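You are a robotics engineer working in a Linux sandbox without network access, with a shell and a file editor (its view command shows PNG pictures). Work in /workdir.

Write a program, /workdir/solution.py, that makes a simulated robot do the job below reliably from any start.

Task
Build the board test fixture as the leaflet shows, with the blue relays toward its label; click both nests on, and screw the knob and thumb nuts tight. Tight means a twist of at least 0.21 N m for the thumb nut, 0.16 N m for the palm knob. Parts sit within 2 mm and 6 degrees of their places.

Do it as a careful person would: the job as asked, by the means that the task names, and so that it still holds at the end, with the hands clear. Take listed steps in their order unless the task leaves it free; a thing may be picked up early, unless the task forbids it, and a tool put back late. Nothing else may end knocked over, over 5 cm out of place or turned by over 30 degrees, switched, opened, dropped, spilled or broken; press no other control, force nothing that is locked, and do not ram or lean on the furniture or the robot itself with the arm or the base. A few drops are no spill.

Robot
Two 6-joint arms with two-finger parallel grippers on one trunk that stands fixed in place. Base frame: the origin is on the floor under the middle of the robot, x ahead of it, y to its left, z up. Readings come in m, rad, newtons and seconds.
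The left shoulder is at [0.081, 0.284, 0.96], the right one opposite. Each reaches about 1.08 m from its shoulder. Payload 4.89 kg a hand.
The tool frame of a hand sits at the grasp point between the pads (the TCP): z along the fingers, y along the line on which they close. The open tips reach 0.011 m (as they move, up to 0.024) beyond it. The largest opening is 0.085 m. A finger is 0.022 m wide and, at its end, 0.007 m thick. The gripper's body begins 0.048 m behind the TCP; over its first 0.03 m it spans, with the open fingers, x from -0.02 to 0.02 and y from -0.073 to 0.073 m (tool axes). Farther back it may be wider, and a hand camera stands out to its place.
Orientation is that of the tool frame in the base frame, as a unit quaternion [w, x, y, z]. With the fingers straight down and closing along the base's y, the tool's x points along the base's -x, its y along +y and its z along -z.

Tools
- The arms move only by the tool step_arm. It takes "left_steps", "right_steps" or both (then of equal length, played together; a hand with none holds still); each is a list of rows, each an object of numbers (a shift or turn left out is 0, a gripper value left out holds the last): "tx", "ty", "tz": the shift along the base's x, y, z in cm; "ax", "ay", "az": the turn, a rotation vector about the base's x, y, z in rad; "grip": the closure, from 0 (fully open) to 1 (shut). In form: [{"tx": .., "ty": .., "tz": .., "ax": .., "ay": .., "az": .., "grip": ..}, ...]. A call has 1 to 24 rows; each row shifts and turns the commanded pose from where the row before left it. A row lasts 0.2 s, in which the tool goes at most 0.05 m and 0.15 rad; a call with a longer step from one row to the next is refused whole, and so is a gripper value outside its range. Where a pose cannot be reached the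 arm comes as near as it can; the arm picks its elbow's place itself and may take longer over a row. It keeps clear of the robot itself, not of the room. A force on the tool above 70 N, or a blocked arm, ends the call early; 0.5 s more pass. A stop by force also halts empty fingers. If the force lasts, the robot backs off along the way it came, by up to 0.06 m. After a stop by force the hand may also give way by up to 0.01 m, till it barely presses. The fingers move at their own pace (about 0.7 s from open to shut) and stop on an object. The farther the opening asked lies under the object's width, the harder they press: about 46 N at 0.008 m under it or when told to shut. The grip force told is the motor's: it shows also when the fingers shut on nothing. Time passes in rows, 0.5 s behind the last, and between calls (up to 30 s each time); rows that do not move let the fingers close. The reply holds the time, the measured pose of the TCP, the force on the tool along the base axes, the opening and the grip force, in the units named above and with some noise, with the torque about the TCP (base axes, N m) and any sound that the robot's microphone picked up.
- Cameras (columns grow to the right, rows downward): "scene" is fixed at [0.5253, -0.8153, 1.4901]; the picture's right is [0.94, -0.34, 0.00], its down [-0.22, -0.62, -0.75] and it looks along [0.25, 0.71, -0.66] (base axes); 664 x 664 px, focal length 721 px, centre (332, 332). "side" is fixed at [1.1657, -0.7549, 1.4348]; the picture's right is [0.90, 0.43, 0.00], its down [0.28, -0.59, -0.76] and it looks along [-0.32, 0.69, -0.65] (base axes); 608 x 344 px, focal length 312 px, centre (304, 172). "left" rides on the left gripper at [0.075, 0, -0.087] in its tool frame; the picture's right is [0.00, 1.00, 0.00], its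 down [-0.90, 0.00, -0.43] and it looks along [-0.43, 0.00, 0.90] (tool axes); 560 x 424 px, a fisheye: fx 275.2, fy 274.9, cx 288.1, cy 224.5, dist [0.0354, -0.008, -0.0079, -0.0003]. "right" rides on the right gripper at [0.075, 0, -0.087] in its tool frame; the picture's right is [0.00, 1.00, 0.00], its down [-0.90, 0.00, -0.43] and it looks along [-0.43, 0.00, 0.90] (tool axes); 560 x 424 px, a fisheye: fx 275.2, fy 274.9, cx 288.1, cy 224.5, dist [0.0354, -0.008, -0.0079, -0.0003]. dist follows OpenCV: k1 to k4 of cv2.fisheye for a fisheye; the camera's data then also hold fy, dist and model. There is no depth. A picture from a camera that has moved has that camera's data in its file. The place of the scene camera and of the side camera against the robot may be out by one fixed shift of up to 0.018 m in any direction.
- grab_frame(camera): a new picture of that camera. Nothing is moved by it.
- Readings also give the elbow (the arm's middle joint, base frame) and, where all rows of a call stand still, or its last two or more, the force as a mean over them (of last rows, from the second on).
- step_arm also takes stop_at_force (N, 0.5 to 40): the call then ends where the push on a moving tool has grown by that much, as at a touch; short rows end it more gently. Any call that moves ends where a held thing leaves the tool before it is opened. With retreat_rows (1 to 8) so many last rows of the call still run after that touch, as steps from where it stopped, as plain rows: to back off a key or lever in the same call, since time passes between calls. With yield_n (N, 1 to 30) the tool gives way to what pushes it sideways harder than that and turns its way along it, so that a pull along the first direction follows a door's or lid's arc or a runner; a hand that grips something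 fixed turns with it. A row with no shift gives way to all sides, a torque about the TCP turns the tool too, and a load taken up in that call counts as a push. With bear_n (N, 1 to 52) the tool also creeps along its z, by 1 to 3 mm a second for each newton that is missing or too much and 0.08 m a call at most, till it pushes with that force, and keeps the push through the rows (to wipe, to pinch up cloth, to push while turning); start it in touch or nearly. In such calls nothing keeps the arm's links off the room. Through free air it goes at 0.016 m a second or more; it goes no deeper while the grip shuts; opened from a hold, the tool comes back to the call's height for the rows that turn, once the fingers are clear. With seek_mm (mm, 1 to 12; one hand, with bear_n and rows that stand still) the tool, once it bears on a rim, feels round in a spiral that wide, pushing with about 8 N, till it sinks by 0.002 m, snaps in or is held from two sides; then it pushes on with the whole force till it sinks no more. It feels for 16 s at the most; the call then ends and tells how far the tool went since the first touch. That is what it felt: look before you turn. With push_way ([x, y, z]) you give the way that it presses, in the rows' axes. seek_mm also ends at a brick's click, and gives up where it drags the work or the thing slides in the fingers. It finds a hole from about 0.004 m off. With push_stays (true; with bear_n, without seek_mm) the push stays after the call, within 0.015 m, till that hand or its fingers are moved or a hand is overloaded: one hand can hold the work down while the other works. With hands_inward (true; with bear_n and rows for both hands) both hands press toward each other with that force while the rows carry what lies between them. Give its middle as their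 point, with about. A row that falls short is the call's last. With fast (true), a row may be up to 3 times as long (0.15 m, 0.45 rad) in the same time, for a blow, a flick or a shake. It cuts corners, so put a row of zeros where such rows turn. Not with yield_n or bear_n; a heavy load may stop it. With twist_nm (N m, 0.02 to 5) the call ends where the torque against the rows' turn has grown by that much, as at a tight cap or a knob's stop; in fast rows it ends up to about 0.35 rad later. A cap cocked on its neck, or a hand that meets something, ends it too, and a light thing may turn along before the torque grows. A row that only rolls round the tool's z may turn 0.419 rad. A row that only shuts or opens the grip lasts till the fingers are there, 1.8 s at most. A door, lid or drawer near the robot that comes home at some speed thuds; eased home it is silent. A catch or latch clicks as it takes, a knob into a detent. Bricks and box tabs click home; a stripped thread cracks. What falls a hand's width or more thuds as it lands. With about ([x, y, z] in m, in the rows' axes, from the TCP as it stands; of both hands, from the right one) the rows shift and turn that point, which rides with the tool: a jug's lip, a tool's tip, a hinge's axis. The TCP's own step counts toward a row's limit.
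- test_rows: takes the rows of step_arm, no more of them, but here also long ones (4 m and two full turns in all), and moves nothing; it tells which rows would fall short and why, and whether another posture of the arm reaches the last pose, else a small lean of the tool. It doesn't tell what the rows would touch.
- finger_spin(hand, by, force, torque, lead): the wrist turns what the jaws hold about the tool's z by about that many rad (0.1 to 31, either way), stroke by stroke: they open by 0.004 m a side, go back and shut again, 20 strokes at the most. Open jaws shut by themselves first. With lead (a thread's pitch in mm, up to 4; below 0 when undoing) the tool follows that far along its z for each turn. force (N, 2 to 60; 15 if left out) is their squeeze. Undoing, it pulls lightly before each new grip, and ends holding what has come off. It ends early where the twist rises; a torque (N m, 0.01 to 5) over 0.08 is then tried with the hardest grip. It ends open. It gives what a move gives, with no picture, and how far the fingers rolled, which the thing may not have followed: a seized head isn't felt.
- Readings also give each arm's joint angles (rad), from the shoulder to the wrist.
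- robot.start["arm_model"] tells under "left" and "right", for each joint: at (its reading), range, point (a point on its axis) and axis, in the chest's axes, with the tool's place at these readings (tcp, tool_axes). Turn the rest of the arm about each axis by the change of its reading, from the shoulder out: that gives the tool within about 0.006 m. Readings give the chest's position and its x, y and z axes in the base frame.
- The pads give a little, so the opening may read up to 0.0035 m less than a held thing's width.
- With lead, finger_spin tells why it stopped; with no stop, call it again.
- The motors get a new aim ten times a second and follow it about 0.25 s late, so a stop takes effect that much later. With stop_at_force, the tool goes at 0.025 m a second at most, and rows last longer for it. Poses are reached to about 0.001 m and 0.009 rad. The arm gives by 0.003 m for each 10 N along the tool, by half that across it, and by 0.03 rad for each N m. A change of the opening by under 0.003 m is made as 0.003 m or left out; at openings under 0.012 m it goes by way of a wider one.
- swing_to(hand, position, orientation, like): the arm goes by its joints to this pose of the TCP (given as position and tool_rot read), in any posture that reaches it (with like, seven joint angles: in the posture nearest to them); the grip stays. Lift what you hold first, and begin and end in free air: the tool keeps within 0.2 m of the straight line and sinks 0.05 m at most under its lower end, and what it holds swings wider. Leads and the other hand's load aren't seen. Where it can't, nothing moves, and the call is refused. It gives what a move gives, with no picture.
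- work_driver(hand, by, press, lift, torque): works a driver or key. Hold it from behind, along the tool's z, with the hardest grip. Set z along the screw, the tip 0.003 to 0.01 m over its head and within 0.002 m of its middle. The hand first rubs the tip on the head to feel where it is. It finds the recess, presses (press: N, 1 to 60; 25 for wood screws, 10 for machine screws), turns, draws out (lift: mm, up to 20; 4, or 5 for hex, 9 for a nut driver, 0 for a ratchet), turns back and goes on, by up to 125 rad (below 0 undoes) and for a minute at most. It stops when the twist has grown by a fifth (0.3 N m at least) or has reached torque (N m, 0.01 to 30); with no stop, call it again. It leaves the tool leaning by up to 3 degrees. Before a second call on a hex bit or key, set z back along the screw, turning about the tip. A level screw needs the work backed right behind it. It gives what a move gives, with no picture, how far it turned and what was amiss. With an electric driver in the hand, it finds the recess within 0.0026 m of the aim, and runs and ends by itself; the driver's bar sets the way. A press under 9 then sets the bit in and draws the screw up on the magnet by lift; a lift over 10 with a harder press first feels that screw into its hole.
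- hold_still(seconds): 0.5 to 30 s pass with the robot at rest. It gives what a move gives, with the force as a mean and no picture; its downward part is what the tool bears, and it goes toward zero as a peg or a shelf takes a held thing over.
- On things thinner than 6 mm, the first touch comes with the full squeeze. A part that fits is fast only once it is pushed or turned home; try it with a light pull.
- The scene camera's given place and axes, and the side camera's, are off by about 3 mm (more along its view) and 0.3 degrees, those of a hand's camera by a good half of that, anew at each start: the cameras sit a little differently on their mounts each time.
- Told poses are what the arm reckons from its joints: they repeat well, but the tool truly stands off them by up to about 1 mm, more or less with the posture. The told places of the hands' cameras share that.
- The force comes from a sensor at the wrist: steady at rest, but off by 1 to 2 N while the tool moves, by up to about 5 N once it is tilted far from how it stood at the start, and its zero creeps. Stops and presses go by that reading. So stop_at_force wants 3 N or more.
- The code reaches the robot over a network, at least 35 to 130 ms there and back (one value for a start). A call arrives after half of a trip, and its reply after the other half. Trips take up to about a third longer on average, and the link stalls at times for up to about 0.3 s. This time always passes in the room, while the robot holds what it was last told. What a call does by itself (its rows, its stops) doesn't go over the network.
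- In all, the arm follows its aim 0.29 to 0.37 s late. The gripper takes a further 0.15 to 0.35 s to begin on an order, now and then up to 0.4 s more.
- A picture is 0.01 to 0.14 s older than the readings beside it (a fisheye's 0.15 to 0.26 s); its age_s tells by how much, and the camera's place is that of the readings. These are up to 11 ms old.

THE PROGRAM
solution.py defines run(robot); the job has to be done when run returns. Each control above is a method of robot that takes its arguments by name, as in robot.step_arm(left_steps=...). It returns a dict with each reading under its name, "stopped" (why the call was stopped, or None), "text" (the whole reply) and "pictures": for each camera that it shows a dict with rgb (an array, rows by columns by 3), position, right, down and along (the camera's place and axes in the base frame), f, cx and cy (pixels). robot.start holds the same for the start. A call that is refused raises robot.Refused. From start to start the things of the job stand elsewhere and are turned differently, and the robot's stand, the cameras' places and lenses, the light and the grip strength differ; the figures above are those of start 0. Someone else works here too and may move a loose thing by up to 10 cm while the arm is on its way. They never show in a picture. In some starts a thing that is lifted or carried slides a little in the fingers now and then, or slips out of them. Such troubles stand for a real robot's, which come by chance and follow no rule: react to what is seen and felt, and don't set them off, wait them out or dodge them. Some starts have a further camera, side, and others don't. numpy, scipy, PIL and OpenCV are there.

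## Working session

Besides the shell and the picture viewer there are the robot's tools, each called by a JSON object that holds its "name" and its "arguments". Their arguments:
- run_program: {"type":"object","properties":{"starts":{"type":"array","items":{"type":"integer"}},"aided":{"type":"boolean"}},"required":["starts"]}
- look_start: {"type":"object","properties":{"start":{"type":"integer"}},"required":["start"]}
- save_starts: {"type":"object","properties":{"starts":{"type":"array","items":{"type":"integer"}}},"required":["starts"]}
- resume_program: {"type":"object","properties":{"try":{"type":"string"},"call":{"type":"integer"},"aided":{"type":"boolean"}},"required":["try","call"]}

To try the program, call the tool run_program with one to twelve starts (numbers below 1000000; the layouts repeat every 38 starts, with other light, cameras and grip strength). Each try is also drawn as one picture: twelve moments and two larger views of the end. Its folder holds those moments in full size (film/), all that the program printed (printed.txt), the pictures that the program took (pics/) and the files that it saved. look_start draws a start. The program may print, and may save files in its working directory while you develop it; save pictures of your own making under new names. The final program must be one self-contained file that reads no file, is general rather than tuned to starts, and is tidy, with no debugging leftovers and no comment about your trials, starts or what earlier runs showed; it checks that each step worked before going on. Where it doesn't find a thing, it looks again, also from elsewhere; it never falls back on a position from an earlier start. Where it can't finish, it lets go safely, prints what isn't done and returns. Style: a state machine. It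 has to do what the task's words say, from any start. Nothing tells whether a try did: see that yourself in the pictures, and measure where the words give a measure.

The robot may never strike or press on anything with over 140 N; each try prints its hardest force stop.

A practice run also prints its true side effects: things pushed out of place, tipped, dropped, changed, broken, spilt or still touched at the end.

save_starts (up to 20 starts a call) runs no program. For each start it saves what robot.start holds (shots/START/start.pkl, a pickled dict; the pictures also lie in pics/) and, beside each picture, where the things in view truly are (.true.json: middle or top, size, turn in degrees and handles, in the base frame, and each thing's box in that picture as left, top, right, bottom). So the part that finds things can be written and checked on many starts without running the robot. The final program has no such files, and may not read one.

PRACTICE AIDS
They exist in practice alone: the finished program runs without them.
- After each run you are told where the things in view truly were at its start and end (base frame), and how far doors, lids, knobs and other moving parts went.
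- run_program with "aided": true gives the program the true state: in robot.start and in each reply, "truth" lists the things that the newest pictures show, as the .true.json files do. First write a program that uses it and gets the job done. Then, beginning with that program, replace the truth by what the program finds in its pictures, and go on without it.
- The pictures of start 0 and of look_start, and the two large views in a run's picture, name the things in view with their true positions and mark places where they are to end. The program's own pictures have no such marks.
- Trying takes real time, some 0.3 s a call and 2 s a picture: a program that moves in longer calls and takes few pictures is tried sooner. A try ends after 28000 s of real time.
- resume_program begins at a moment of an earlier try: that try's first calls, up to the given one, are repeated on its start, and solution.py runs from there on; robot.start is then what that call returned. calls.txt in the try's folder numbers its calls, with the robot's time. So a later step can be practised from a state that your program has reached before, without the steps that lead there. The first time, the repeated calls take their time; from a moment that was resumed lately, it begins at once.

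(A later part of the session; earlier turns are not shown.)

{"name": "run_program", "arguments": {"starts": [43,45,44,41,47,49,50,51]}}

```text
start 43: the program crashed; ended at 352 s after 183 calls; force stops 0; side effects: none; picture: runs/021_start43/film.png
truly, at the start (base frame, m): fixture base middle [0.721, -0.079, 0.791], turned -168.0 degrees; relay board middle [0.627, -0.25, 0.752], turned 90.0 degrees; brass pillar middle [0.892, 0.295, 0.76], turned 45.0 degrees; brass pillar middle [0.948, 0.101, 0.76], turned 100.0 degrees; brass pillar middle [0.952, -0.055, 0.76], turned -109.0 degrees; brass pillar middle [0.677, 0.315, 0.771], turned -48.0 degrees; probe plate middle [0.829, -0.299, 0.764], turned -77.0 degrees; press plate middle [0.742, -0.319, 0.769], turned -77.0 degrees; probe block middle [0.703, 0.172, 0.749], turned -97.0 degrees; spring sleeve middle [0.925, 0.027, 0.755], turned -159.0 degrees; presser pin middle [0.731, 0.098, 0.756], turned 74.0 degrees; probe block middle [0.79, 0.058, 0.749], turned 174.0 degrees; spring sleeve middle [0.64, 0.175, 0.755], turned -160.0 degrees; presser pin middle [0.691, 0.052, 0.756], turned 7.0 degrees; board nest middle [0.702, 0.307, 0.745], turned -104.0 degrees; thumb nut middle [0.623, -0.479, 0.747], turned -32.0 degrees
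truly, at the end (base frame, m): fixture base middle [0.721, -0.079, 0.791], turned -168.0 degrees; relay board middle [0.72, -0.079, 0.768], turned -167.0 degrees; brass pillar middle [0.768, -0.049, 0.77], turned 10.0 degrees; brass pillar middle [0.666, -0.072, 0.77], turned -10.0 degrees; brass pillar middle [0.674, -0.109, 0.77], turned 43.0 degrees; brass pillar middle [0.776, -0.086, 0.77], turned 1.0 degrees; probe plate middle [0.721, -0.079, 0.787], turned 12.0 degrees; press plate middle [0.742, -0.319, 0.769], turned -77.0 degrees; probe block middle [0.703, 0.172, 0.749], turned -97.0 degrees; spring sleeve middle [0.925, 0.027, 0.755], turned -159.0 degrees; presser pin middle [0.731, 0.098, 0.756], turned 74.0 degrees; probe block middle [0.79, 0.058, 0.749], turned 174.0 degrees; spring sleeve middle [0.64, 0.175, 0.755], turned -160.0 degrees; presser pin middle [0.691, 0.052, 0.756], turned 7.0 degrees; board nest middle [0.702, 0.307, 0.745], turned -104.0 degrees; thumb nut middle [0.623, -0.479, 0.747], turned -32.0 degrees
Traceback (most recent call last):
  File "/workdir/dev/harness.py", line 95, in run
    J.run()
    ~~~~~^^
  File "/workdir/src/h_job.py", line 32, in run
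    state = state()
  File "/workdir/dev/harness.py", line 58, in g
    try: n=f()
           ~^^
  File "/workdir/src/h_job.py", line 260, in check
    found = self.inspect(self.part.middle, [self.hand])
  File "/workdir/dev/harness.py", line 77, in g
    r=f(*a,**k);fn(r,b,*a,**k);return r
                ~~^^^^^^^^^^^^
  File "/workdir/dev/harness.py", line 82, in <lambda>
    after(J,'inspect',lambda r,b,*a:J.state=='check' and log('  RECHECK',r and (round(r.score,2),r1(mm(gap(J.world.base.pose@J.seat,r.pose))))))
                                                                                                           ^^^^^^^^^^^^^^^^^
AttributeError: 'NoneType' object has no attribute 'pose'

start 45: the program ran to its end; ended at 1473 s after 756 calls; force stops 0; side effects: none; picture: runs/021_start45/film.png
truly, at the start (base frame, m): fixture base middle [0.837, -0.09, 0.791], turned 105.0 degrees; relay board middle [0.65, -0.136, 0.759], turned 121.0 degrees; brass pillar middle [0.908, 0.274, 0.76], turned 134.0 degrees; brass pillar middle [0.727, 0.135, 0.76], turned 62.0 degrees; brass pillar middle [0.936, 0.091, 0.76], turned 15.0 degrees; brass pillar middle [0.603, 0.064, 0.76], turned -78.0 degrees; probe plate middle [0.856, -0.312, 0.764], turned -88.0 degrees; press plate middle [0.766, -0.315, 0.769], turned -88.0 degrees; probe block middle [0.785, 0.055, 0.749], turned -146.0 degrees; spring sleeve middle [0.655, -0.049, 0.755], turned -70.0 degrees; presser pin middle [0.647, 0.335, 0.756], turned 50.0 degrees; probe block middle [0.711, 0.28, 0.749], turned -84.0 degrees; spring sleeve middle [0.66, 0.04, 0.755], turned -53.0 degrees; presser pin middle [0.774, 0.384, 0.756], turned -130.0 degrees; board nest middle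 [0.592, 0.24, 0.745], turned 75.0 degrees; thumb nut middle [0.633, -0.118, 0.749], turned -113.0 degrees
truly, at the end (base frame, m): fixture base middle [0.837, -0.09, 0.791], turned 104.0 degrees; relay board middle [0.838, -0.09, 0.768], turned 104.0 degrees; brass pillar middle [0.869, -0.136, 0.77], turned -19.0 degrees; brass pillar middle [0.806, -0.045, 0.77], turned 88.0 degrees; brass pillar middle [0.843, -0.035, 0.77], turned -1.0 degrees; brass pillar middle [0.832, -0.145, 0.77], turned -152.0 degrees; probe plate middle [0.838, -0.09, 0.787], turned -76.0 degrees; press plate middle [0.837, -0.09, 0.83], turned -76.0 degrees; probe block middle [0.844, -0.115, 0.79], turned 104.0 degrees; spring sleeve middle [0.819, -0.018, 0.806], turned -81.0 degrees; presser pin middle [0.831, -0.065, 0.823], turned -65.0 degrees; probe block middle [0.831, -0.065, 0.79], turned -76.0 degrees; spring sleeve middle [0.855, -0.162, 0.806], turned -67.0 degrees; presser pin middle [0.843, -0.116, 0.823], turned 58.0 degrees; board nest middle [0.831, -0.065, 0.796], turned 104.0 degrees; thumb nut middle [0.856, -0.162, 0.836], turned 49.0 degrees
screw: the left hand was held up
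The fixture is built.

start 44: the program ran to its end; ended at 457 s after 255 calls; force stops 0; side effects: jig probes0 is still touched; picture: runs/021_start44/film.png
truly, at the start (base frame, m): fixture base middle [0.81, -0.101, 0.791], turned -89.0 degrees; relay board middle [0.504, -0.216, 0.748], turned 162.0 degrees; brass pillar middle [0.588, 0.36, 0.76], turned 140.0 degrees; brass pillar middle [0.807, 0.243, 0.76], turned -167.0 degrees; brass pillar middle [0.822, 0.288, 0.76], turned 70.0 degrees; brass pillar middle [0.581, 0.071, 0.76], turned 174.0 degrees; probe plate middle [0.719, -0.355, 0.764], turned -99.0 degrees; press plate middle [0.63, -0.341, 0.769], turned -99.0 degrees; probe block middle [0.629, 0.425, 0.749], turned -47.0 degrees; spring sleeve middle [0.787, 0.081, 0.755], turned 106.0 degrees; presser pin middle [0.611, 0.104, 0.756], turned 29.0 degrees; probe block middle [0.553, 0.407, 0.749], turned 62.0 degrees; spring sleeve middle [0.637, -0.101, 0.755], turned 13.0 degrees; presser pin middle [0.598, -0.143, 0.756], turned 146.0 degrees; board nest middle [0.569, 0.274, 0.745], turned 86.0 degrees; thumb nut middle [0.519, -0.03, 0.747], turned 170.0 degrees
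truly, at the end (base frame, m): fixture base middle [0.81, -0.101, 0.791], turned -89.0 degrees; relay board middle [0.81, -0.101, 0.768], turned -89.0 degrees; brass pillar middle [0.79, -0.049, 0.77], turned 166.0 degrees; brass pillar middle [0.792, -0.154, 0.77], turned 166.0 degrees; probe plate middle [0.81, -0.101, 0.787], turned -89.0 degrees; press plate middle [0.63, -0.341, 0.769], turned -99.0 degrees; probe block middle [0.746, -0.08, 1.121], turned 91.0 degrees; spring sleeve middle [0.787, 0.081, 0.755], turned 106.0 degrees; presser pin middle [0.611, 0.104, 0.756], turned 29.0 degrees; probe block middle [0.81, -0.075, 0.79], turned -89.0 degrees; spring sleeve middle [0.637, -0.101, 0.755], turned 13.0 degrees; presser pin middle [0.598, -0.143, 0.756], turned 146.0 degrees; board nest middle [0.569, 0.274, 0.745], turned 86.0 degrees; thumb nut middle [0.519, -0.03, 0.747], turned 170.0 degrees; board nest middle [0.826, 0.203, 0.745], turned -10.0 degrees; thumb nut middle [0.798, -0.311, 0.747], turned 93.0 degrees
insert: the probe block met no seat
set_down: no place for the probe block
set_down: no place for the probe block
set_down: no place for the probe block
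set_down: no place for the probe block
set_down: no place for the probe block
set_down: no place for the probe block
set_down: no place for the probe block
set_down: no place for the probe block
set_down: no place for the probe block
set_down: no place for the probe block
set_down: no place for the probe block
set_down: no place for the probe block
set_down: no place for the probe block
set_down: no place for the probe block
set_down: no place for the probe block
set_down: no place for the probe block
Not done: probe block, nest, nest, sleeve, sleeve, press plate, presser pin, presser pin, palm knob, thumb nut, thumb nut, tightening the nuts

start 41: the program ran to its end; ended at 1399 s after 719 calls; force stops 0; side effects: none; picture: runs/021_start41/film.png
truly, at the start (base frame, m): fixture base middle [0.564, -0.071, 0.791], turned -55.0 degrees; relay board middle [0.55, -0.53, 0.748], turned -58.0 degrees; brass pillar middle [0.765, 0.041, 0.76], turned 167.0 degrees; brass pillar middle [0.532, 0.256, 0.768], turned -25.0 degrees; brass pillar middle [0.816, -0.007, 0.76], turned -165.0 degrees; brass pillar middle [0.602, 0.294, 0.746], turned -87.0 degrees; probe plate middle [0.749, -0.297, 0.764], turned -88.0 degrees; press plate middle [0.659, -0.3, 0.769], turned -88.0 degrees; probe block middle [0.638, 0.458, 0.749], turned 88.0 degrees; spring sleeve middle [0.584, 0.105, 0.755], turned -54.0 degrees; presser pin middle [0.518, 0.156, 0.756], turned 123.0 degrees; probe block middle [0.694, -0.071, 0.749], turned -21.0 degrees; spring sleeve middle [0.563, 0.149, 0.755], turned 56.0 degrees; presser pin middle [0.771, -0.008, 0.756], turned -60.0 degrees; board nest middle [0.514, 0.257, 0.745], turned -60.0 degrees; thumb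 nut middle [0.646, -0.483, 0.747], turned 8.0 degrees
truly, at the end (base frame, m): fixture base middle [0.564, -0.07, 0.791], turned -56.0 degrees; relay board middle [0.564, -0.071, 0.768], turned -56.0 degrees; brass pillar middle [0.519, -0.038, 0.77], turned -109.0 degrees; brass pillar middle [0.578, -0.124, 0.77], turned -172.0 degrees; brass pillar middle [0.609, -0.102, 0.77], turned -131.0 degrees; probe plate middle [0.564, -0.071, 0.787], turned -55.0 degrees; press plate middle [0.565, -0.07, 0.83], turned -56.0 degrees; probe block middle [0.579, -0.092, 0.79], turned 124.0 degrees; spring sleeve middle [0.522, -0.009, 0.806], turned -57.0 degrees; presser pin middle [0.579, -0.092, 0.823], turned 70.0 degrees; probe block middle [0.55, -0.049, 0.79], turned -55.0 degrees; spring sleeve middle [0.606, -0.131, 0.806], turned 44.0 degrees; presser pin middle [0.55, -0.049, 0.823], turned -41.0 degrees; board nest middle [0.55, -0.049, 0.796], turned -55.0 degrees; thumb nut middle [0.606, -0.132, 0.836], turned -121.0 degrees; board nest middle [0.579, -0.092, 0.796], turned 124.0 degrees
The fixture is built.

start 47: the program ran to its end; ended at 1678 s after 916 calls; force stops 0; side effects: none; picture: runs/021_start47/film.png
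truly, at the start (base frame, m): fixture base middle [0.68, -0.14, 0.791], turned -178.0 degrees; relay board middle [0.739, -0.53, 0.748], turned 131.0 degrees; brass pillar middle [0.722, -0.006, 0.76], turned -175.0 degrees; brass pillar middle [0.788, 0.353, 0.76], turned -29.0 degrees; brass pillar middle [0.57, 0.375, 0.76], turned 128.0 degrees; brass pillar middle [0.729, 0.178, 0.76], turned -89.0 degrees; probe plate middle [0.878, -0.292, 0.764], turned -83.0 degrees; press plate middle [0.789, -0.302, 0.769], turned -83.0 degrees; probe block middle [0.654, 0.038, 0.749], turned 22.0 degrees; spring sleeve middle [0.643, 0.38, 0.755], turned 74.0 degrees; presser pin middle [0.937, 0.057, 0.756], turned 115.0 degrees; probe block middle [0.924, -0.146, 0.749], turned 168.0 degrees; spring sleeve middle [0.595, -0.052, 0.755], turned -153.0 degrees; presser pin middle [0.943, 0.295, 0.756], turned 62.0 degrees; board nest middle [0.627, 0.244, 0.745], turned -156.0 degrees; thumb nut middle [0.727, -0.428, 0.747], turned -58.0 degrees
truly, at the end (base frame, m): fixture base middle [0.68, -0.14, 0.791], turned -178.0 degrees; relay board middle [0.69, -0.176, 0.765], turned -162.0 degrees; brass pillar middle [0.732, -0.119, 0.77], turned -174.0 degrees; brass pillar middle [0.627, -0.123, 0.77], turned 6.0 degrees; brass pillar middle [0.629, -0.161, 0.77], turned 92.0 degrees; brass pillar middle [0.733, -0.158, 0.77], turned -46.0 degrees; probe plate middle [0.68, -0.14, 0.787], turned 2.0 degrees; press plate middle [0.68, -0.14, 0.819], turned 2.0 degrees; probe block middle [0.707, -0.139, 0.79], turned 2.0 degrees; spring sleeve middle [0.606, -0.142, 0.806], turned 18.0 degrees; presser pin middle [0.655, -0.141, 0.823], turned 108.0 degrees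; probe block middle [0.654, -0.141, 0.79], turned -179.0 degrees; spring sleeve middle [0.754, -0.138, 0.806], turned -92.0 degrees; presser pin middle [0.706, -0.14, 0.823], turned 49.0 degrees; board nest middle [0.654, -0.141, 0.797], turned -179.0 degrees; thumb nut middle [0.727, -0.428, 0.747], turned -58.0 degrees
carry: the relay board slipped out
carry: the pillar slipped out
carry: the pillar slipped out
grasp: the left hand was held up
carry: the pillar slipped out
carry: the probe plate slipped out
carry: the sleeve slipped out
carry: the press plate slipped out
grasp: the right hand was held up
grasp: the right hand was held up
grasp: the right hand was held up
grasp: the right hand was held up
grasp: the right hand was held up
carry: the presser pin slipped out
carry: the presser pin slipped out
insert: the palm knob met no seat
insert: the palm knob met no seat
insert: the palm knob met no seat
insert: the palm knob met no seat
insert: the palm knob met no seat
insert: the palm knob met no seat
insert: the palm knob met no seat
insert: the palm knob met no seat
grasp: the left hand was held up
grasp: the left hand was held up
grasp: the left hand was held up
Not done: palm knob, thumb nut, thumb nut, tightening the nuts

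start 49: the program ran to its end; ended at 381 s after 158 calls; force stops 0; side effects: none; picture: runs/021_start49/film.png
truly, at the start (base frame, m): fixture base middle [0.796, 0.081, 0.791], turned -1.0 degrees; relay board middle [0.676, -0.044, 0.748], turned 104.0 degrees; brass pillar middle [0.62, 0.313, 0.76], turned -102.0 degrees; brass pillar middle [0.868, -0.048, 0.76], turned 144.0 degrees; brass pillar middle [0.869, 0.314, 0.76], turned -43.0 degrees; brass pillar middle [0.774, 0.368, 0.76], turned -94.0 degrees; probe plate middle [0.909, -0.265, 0.764], turned -82.0 degrees; press plate middle [0.82, -0.278, 0.769], turned -82.0 degrees; probe block middle [0.89, 0.426, 0.749], turned -31.0 degrees; spring sleeve middle [0.601, 0.277, 0.755], turned 6.0 degrees; presser pin middle [0.823, 0.415, 0.756], turned 157.0 degrees; probe block middle [0.675, 0.352, 0.749], turned 80.0 degrees; spring sleeve middle [0.617, 0.165, 0.755], turned 175.0 degrees; presser pin middle [0.662, 0.055, 0.756], turned 80.0 degrees; board nest middle [0.928, 0.448, 0.745], turned -111.0 degrees; thumb nut middle [0.637, -0.362, 0.747], turned -70.0 degrees
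truly, at the end (base frame, m): fixture base middle [0.796, 0.081, 0.791], turned -1.0 degrees; relay board middle [0.814, -0.019, 0.748], turned -87.0 degrees; brass pillar middle [0.62, 0.313, 0.76], turned -102.0 degrees; brass pillar middle [0.868, -0.048, 0.76], turned 144.0 degrees; brass pillar middle [0.869, 0.314, 0.76], turned -43.0 degrees; brass pillar middle [0.774, 0.368, 0.76], turned -94.0 degrees; probe plate middle [0.909, -0.265, 0.764], turned -82.0 degrees; press plate middle [0.82, -0.278, 0.769], turned -82.0 degrees; probe block middle [0.89, 0.426, 0.749], turned -31.0 degrees; spring sleeve middle [0.601, 0.277, 0.755], turned 6.0 degrees; presser pin middle [0.823, 0.415, 0.756], turned 157.0 degrees; probe block middle [0.675, 0.352, 0.749], turned 80.0 degrees; spring sleeve middle [0.617, 0.165, 0.755], turned 175.0 degrees; presser pin middle [0.662, 0.055, 0.756], turned 80.0 degrees; board nest middle [0.928, 0.448, 0.745], turned -111.0 degrees; thumb nut middle [0.637, -0.362, 0.747], turned -70.0 degrees
carry: the relay board slipped out
grasp: the fingers missed the relay board
grasp: the fingers missed the relay board
grasp: the fingers missed the relay board
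recover: the right hand was held up
grasp: the fingers missed the relay board
recover: the left hand was held up
set_down: no place for the relay board
set_down: no place for the relay board
set_down: no place for the relay board
set_down: no place for the relay board
set_down: no place for the relay board
set_down: no place for the relay board
set_down: no place for the relay board
recover: the relay board slipped out
Not done: relay board, pillar, pillar, pillar, pillar, probe plate, probe block, probe block, nest, nest, sleeve, sleeve, press plate, presser pin, presser pin, palm knob, thumb nut, thumb nut, tightening the nuts

start 50: the program crashed; ended at 652 s after 331 calls; force stops 0; side effects: none; picture: runs/021_start50/film.png
truly, at the start (base frame, m): fixture base middle [0.729, 0.017, 0.791], turned 85.0 degrees; relay board middle [0.565, 0.009, 0.748], turned -9.0 degrees; brass pillar middle [0.811, 0.141, 0.76], turned 162.0 degrees; brass pillar middle [0.823, 0.191, 0.76], turned 19.0 degrees; brass pillar middle [0.534, 0.2, 0.76], turned 169.0 degrees; brass pillar middle [0.834, 0.001, 0.76], turned 45.0 degrees; probe plate middle [0.841, -0.316, 0.764], turned -109.0 degrees; press plate middle [0.756, -0.286, 0.769], turned -109.0 degrees; probe block middle [0.529, 0.251, 0.749], turned 122.0 degrees; spring sleeve middle [0.643, 0.023, 0.755], turned 83.0 degrees; presser pin middle [0.589, 0.467, 0.756], turned -166.0 degrees; probe block middle [0.623, 0.21, 0.749], turned -108.0 degrees; spring sleeve middle [0.558, -0.057, 0.755], turned -33.0 degrees; presser pin middle [0.642, 0.281, 0.756], turned -79.0 degrees; board nest middle [0.56, 0.13, 0.745], turned 39.0 degrees; thumb nut middle [0.549, -0.475,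 0.747], turned 128.0 degrees
truly, at the end (base frame, m): fixture base middle [0.729, 0.017, 0.791], turned 85.0 degrees; relay board middle [0.73, 0.017, 0.769], turned 86.0 degrees; brass pillar middle [0.692, -0.016, 0.763], turned -7.0 degrees; brass pillar middle [0.742, -0.017, 0.767], turned 62.0 degrees; brass pillar middle [0.714, 0.07, 0.77], turned 162.0 degrees; brass pillar middle [0.752, 0.067, 0.77], turned -14.0 degrees; probe plate middle [0.73, 0.025, 0.803], turned -94.0 degrees; press plate middle [0.756, -0.286, 0.769], turned -109.0 degrees; probe block middle [0.529, 0.251, 0.749], turned 122.0 degrees; spring sleeve middle [0.643, 0.023, 0.755], turned 83.0 degrees; presser pin middle [0.589, 0.467, 0.756], turned -166.0 degrees; probe block middle [0.623, 0.21, 0.749], turned -108.0 degrees; spring sleeve middle [0.558, -0.057, 0.755], turned -33.0 degrees; presser pin middle [0.642, 0.281, 0.756], turned -79.0 degrees; board nest middle [0.56, 0.13, 0.745], turned 39.0 degrees; thumb nut middle [0.549, -0.475, 0.747], turned 128.0 degrees
grasp: the fingers missed the relay board
carry: the relay board slipped out
carry: the pillar slipped out
grasp: the pillar slipped out
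carry: the pillar slipped out
carry: the probe plate slipped out
insert: the probe plate does not go in
Traceback (most recent call last):
  File "/workdir/dev/harness.py", line 95, in run
    J.run()
    ~~~~~^^
  File "/workdir/src/h_job.py", line 32, in run
    state = state()
  File "/workdir/dev/harness.py", line 58, in g
    try: n=f()
           ~^^
  File "/workdir/src/h_job.py", line 261, in check
    in_place = match(kind.shape, world.base.pose @ self.seat, self.views, world.bodies(found))
                                 ^^^^^^^^^^^^^^^
AttributeError: 'NoneType' object has no attribute 'pose'

start 51: the program ran to its end; ended at 2218 s after 1021 calls; force stops 0; side effects: none; picture: runs/021_start51/film.png
truly, at the start (base frame, m): fixture base middle [0.641, -0.074, 0.791], turned 179.0 degrees; relay board middle [0.498, -0.511, 0.748], turned -123.0 degrees; brass pillar middle [0.677, 0.021, 0.76], turned 80.0 degrees; brass pillar middle [0.481, 0.008, 0.76], turned 68.0 degrees; brass pillar middle [0.743, 0.109, 0.76], turned 15.0 degrees; brass pillar middle [0.844, -0.104, 0.76], turned -93.0 degrees; probe plate middle [0.752, -0.31, 0.764], turned -90.0 degrees; press plate middle [0.662, -0.31, 0.769], turned -90.0 degrees; probe block middle [0.839, 0.073, 0.749], turned 154.0 degrees; spring sleeve middle [0.537, 0.173, 0.755], turned 145.0 degrees; presser pin middle [0.644, 0.012, 0.756], turned -133.0 degrees; probe block middle [0.624, 0.191, 0.749], turned -95.0 degrees; spring sleeve middle [0.768, 0.004, 0.755], turned -33.0 degrees; presser pin middle [0.508, 0.464, 0.756], turned -46.0 degrees; board nest middle [0.595, 0.329, 0.745], turned 159.0 degrees; thumb nut middle [0.615, -0.172, 0.747], turned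 108.0 degrees
truly, at the end (base frame, m): fixture base middle [0.642, -0.074, 0.791], turned 179.0 degrees; relay board middle [0.642, -0.075, 0.768], turned 179.0 degrees; brass pillar middle [0.591, -0.054, 0.77], turned 104.0 degrees; brass pillar middle [0.694, -0.095, 0.77], turned 75.0 degrees; brass pillar middle [0.695, -0.056, 0.77], turned 178.0 degrees; brass pillar middle [0.59, -0.093, 0.77], turned 44.0 degrees; probe plate middle [0.642, -0.074, 0.787], turned 179.0 degrees; press plate middle [0.642, -0.074, 0.83], turned -1.0 degrees; probe block middle [0.668, -0.075, 0.79], turned 179.0 degrees; spring sleeve middle [0.716, -0.076, 0.806], turned 111.0 degrees; presser pin middle [0.669, -0.075, 0.823], turned -31.0 degrees; probe block middle [0.616, -0.074, 0.79], turned 179.0 degrees; spring sleeve middle [0.568, -0.073, 0.806], turned 157.0 degrees; board nest middle [0.668, -0.075, 0.797], turned 179.0 degrees; thumb nut middle [0.613, -0.172, 0.747], turned 100.0 degrees; board nest middle [0.616, -0.074, 0.797], turned -1.0 degrees
carry: the pillar slipped out
carry: the pillar slipped out
carry: the pillar slipped out
check: the pillar is not in its place
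grasp: the right hand was held up
grasp: the fingers missed the pillar
grasp: the left hand was held up
grasp: the left hand was held up
carry: the probe plate slipped out
carry: the probe block slipped out
carry: the probe block slipped out
carry: the nest slipped out
carry: the nest slipped out
carry: the sleeve slipped out
carry: the sleeve slipped out
carry: the presser pin slipped out
insert: the presser pin does not go in
insert: the presser pin does not go in
insert: the presser pin does not go in
insert: the presser pin does not go in
search: nothing found
Not done: presser pin, palm knob, thumb nut, thumb nut, tightening the nuts
```

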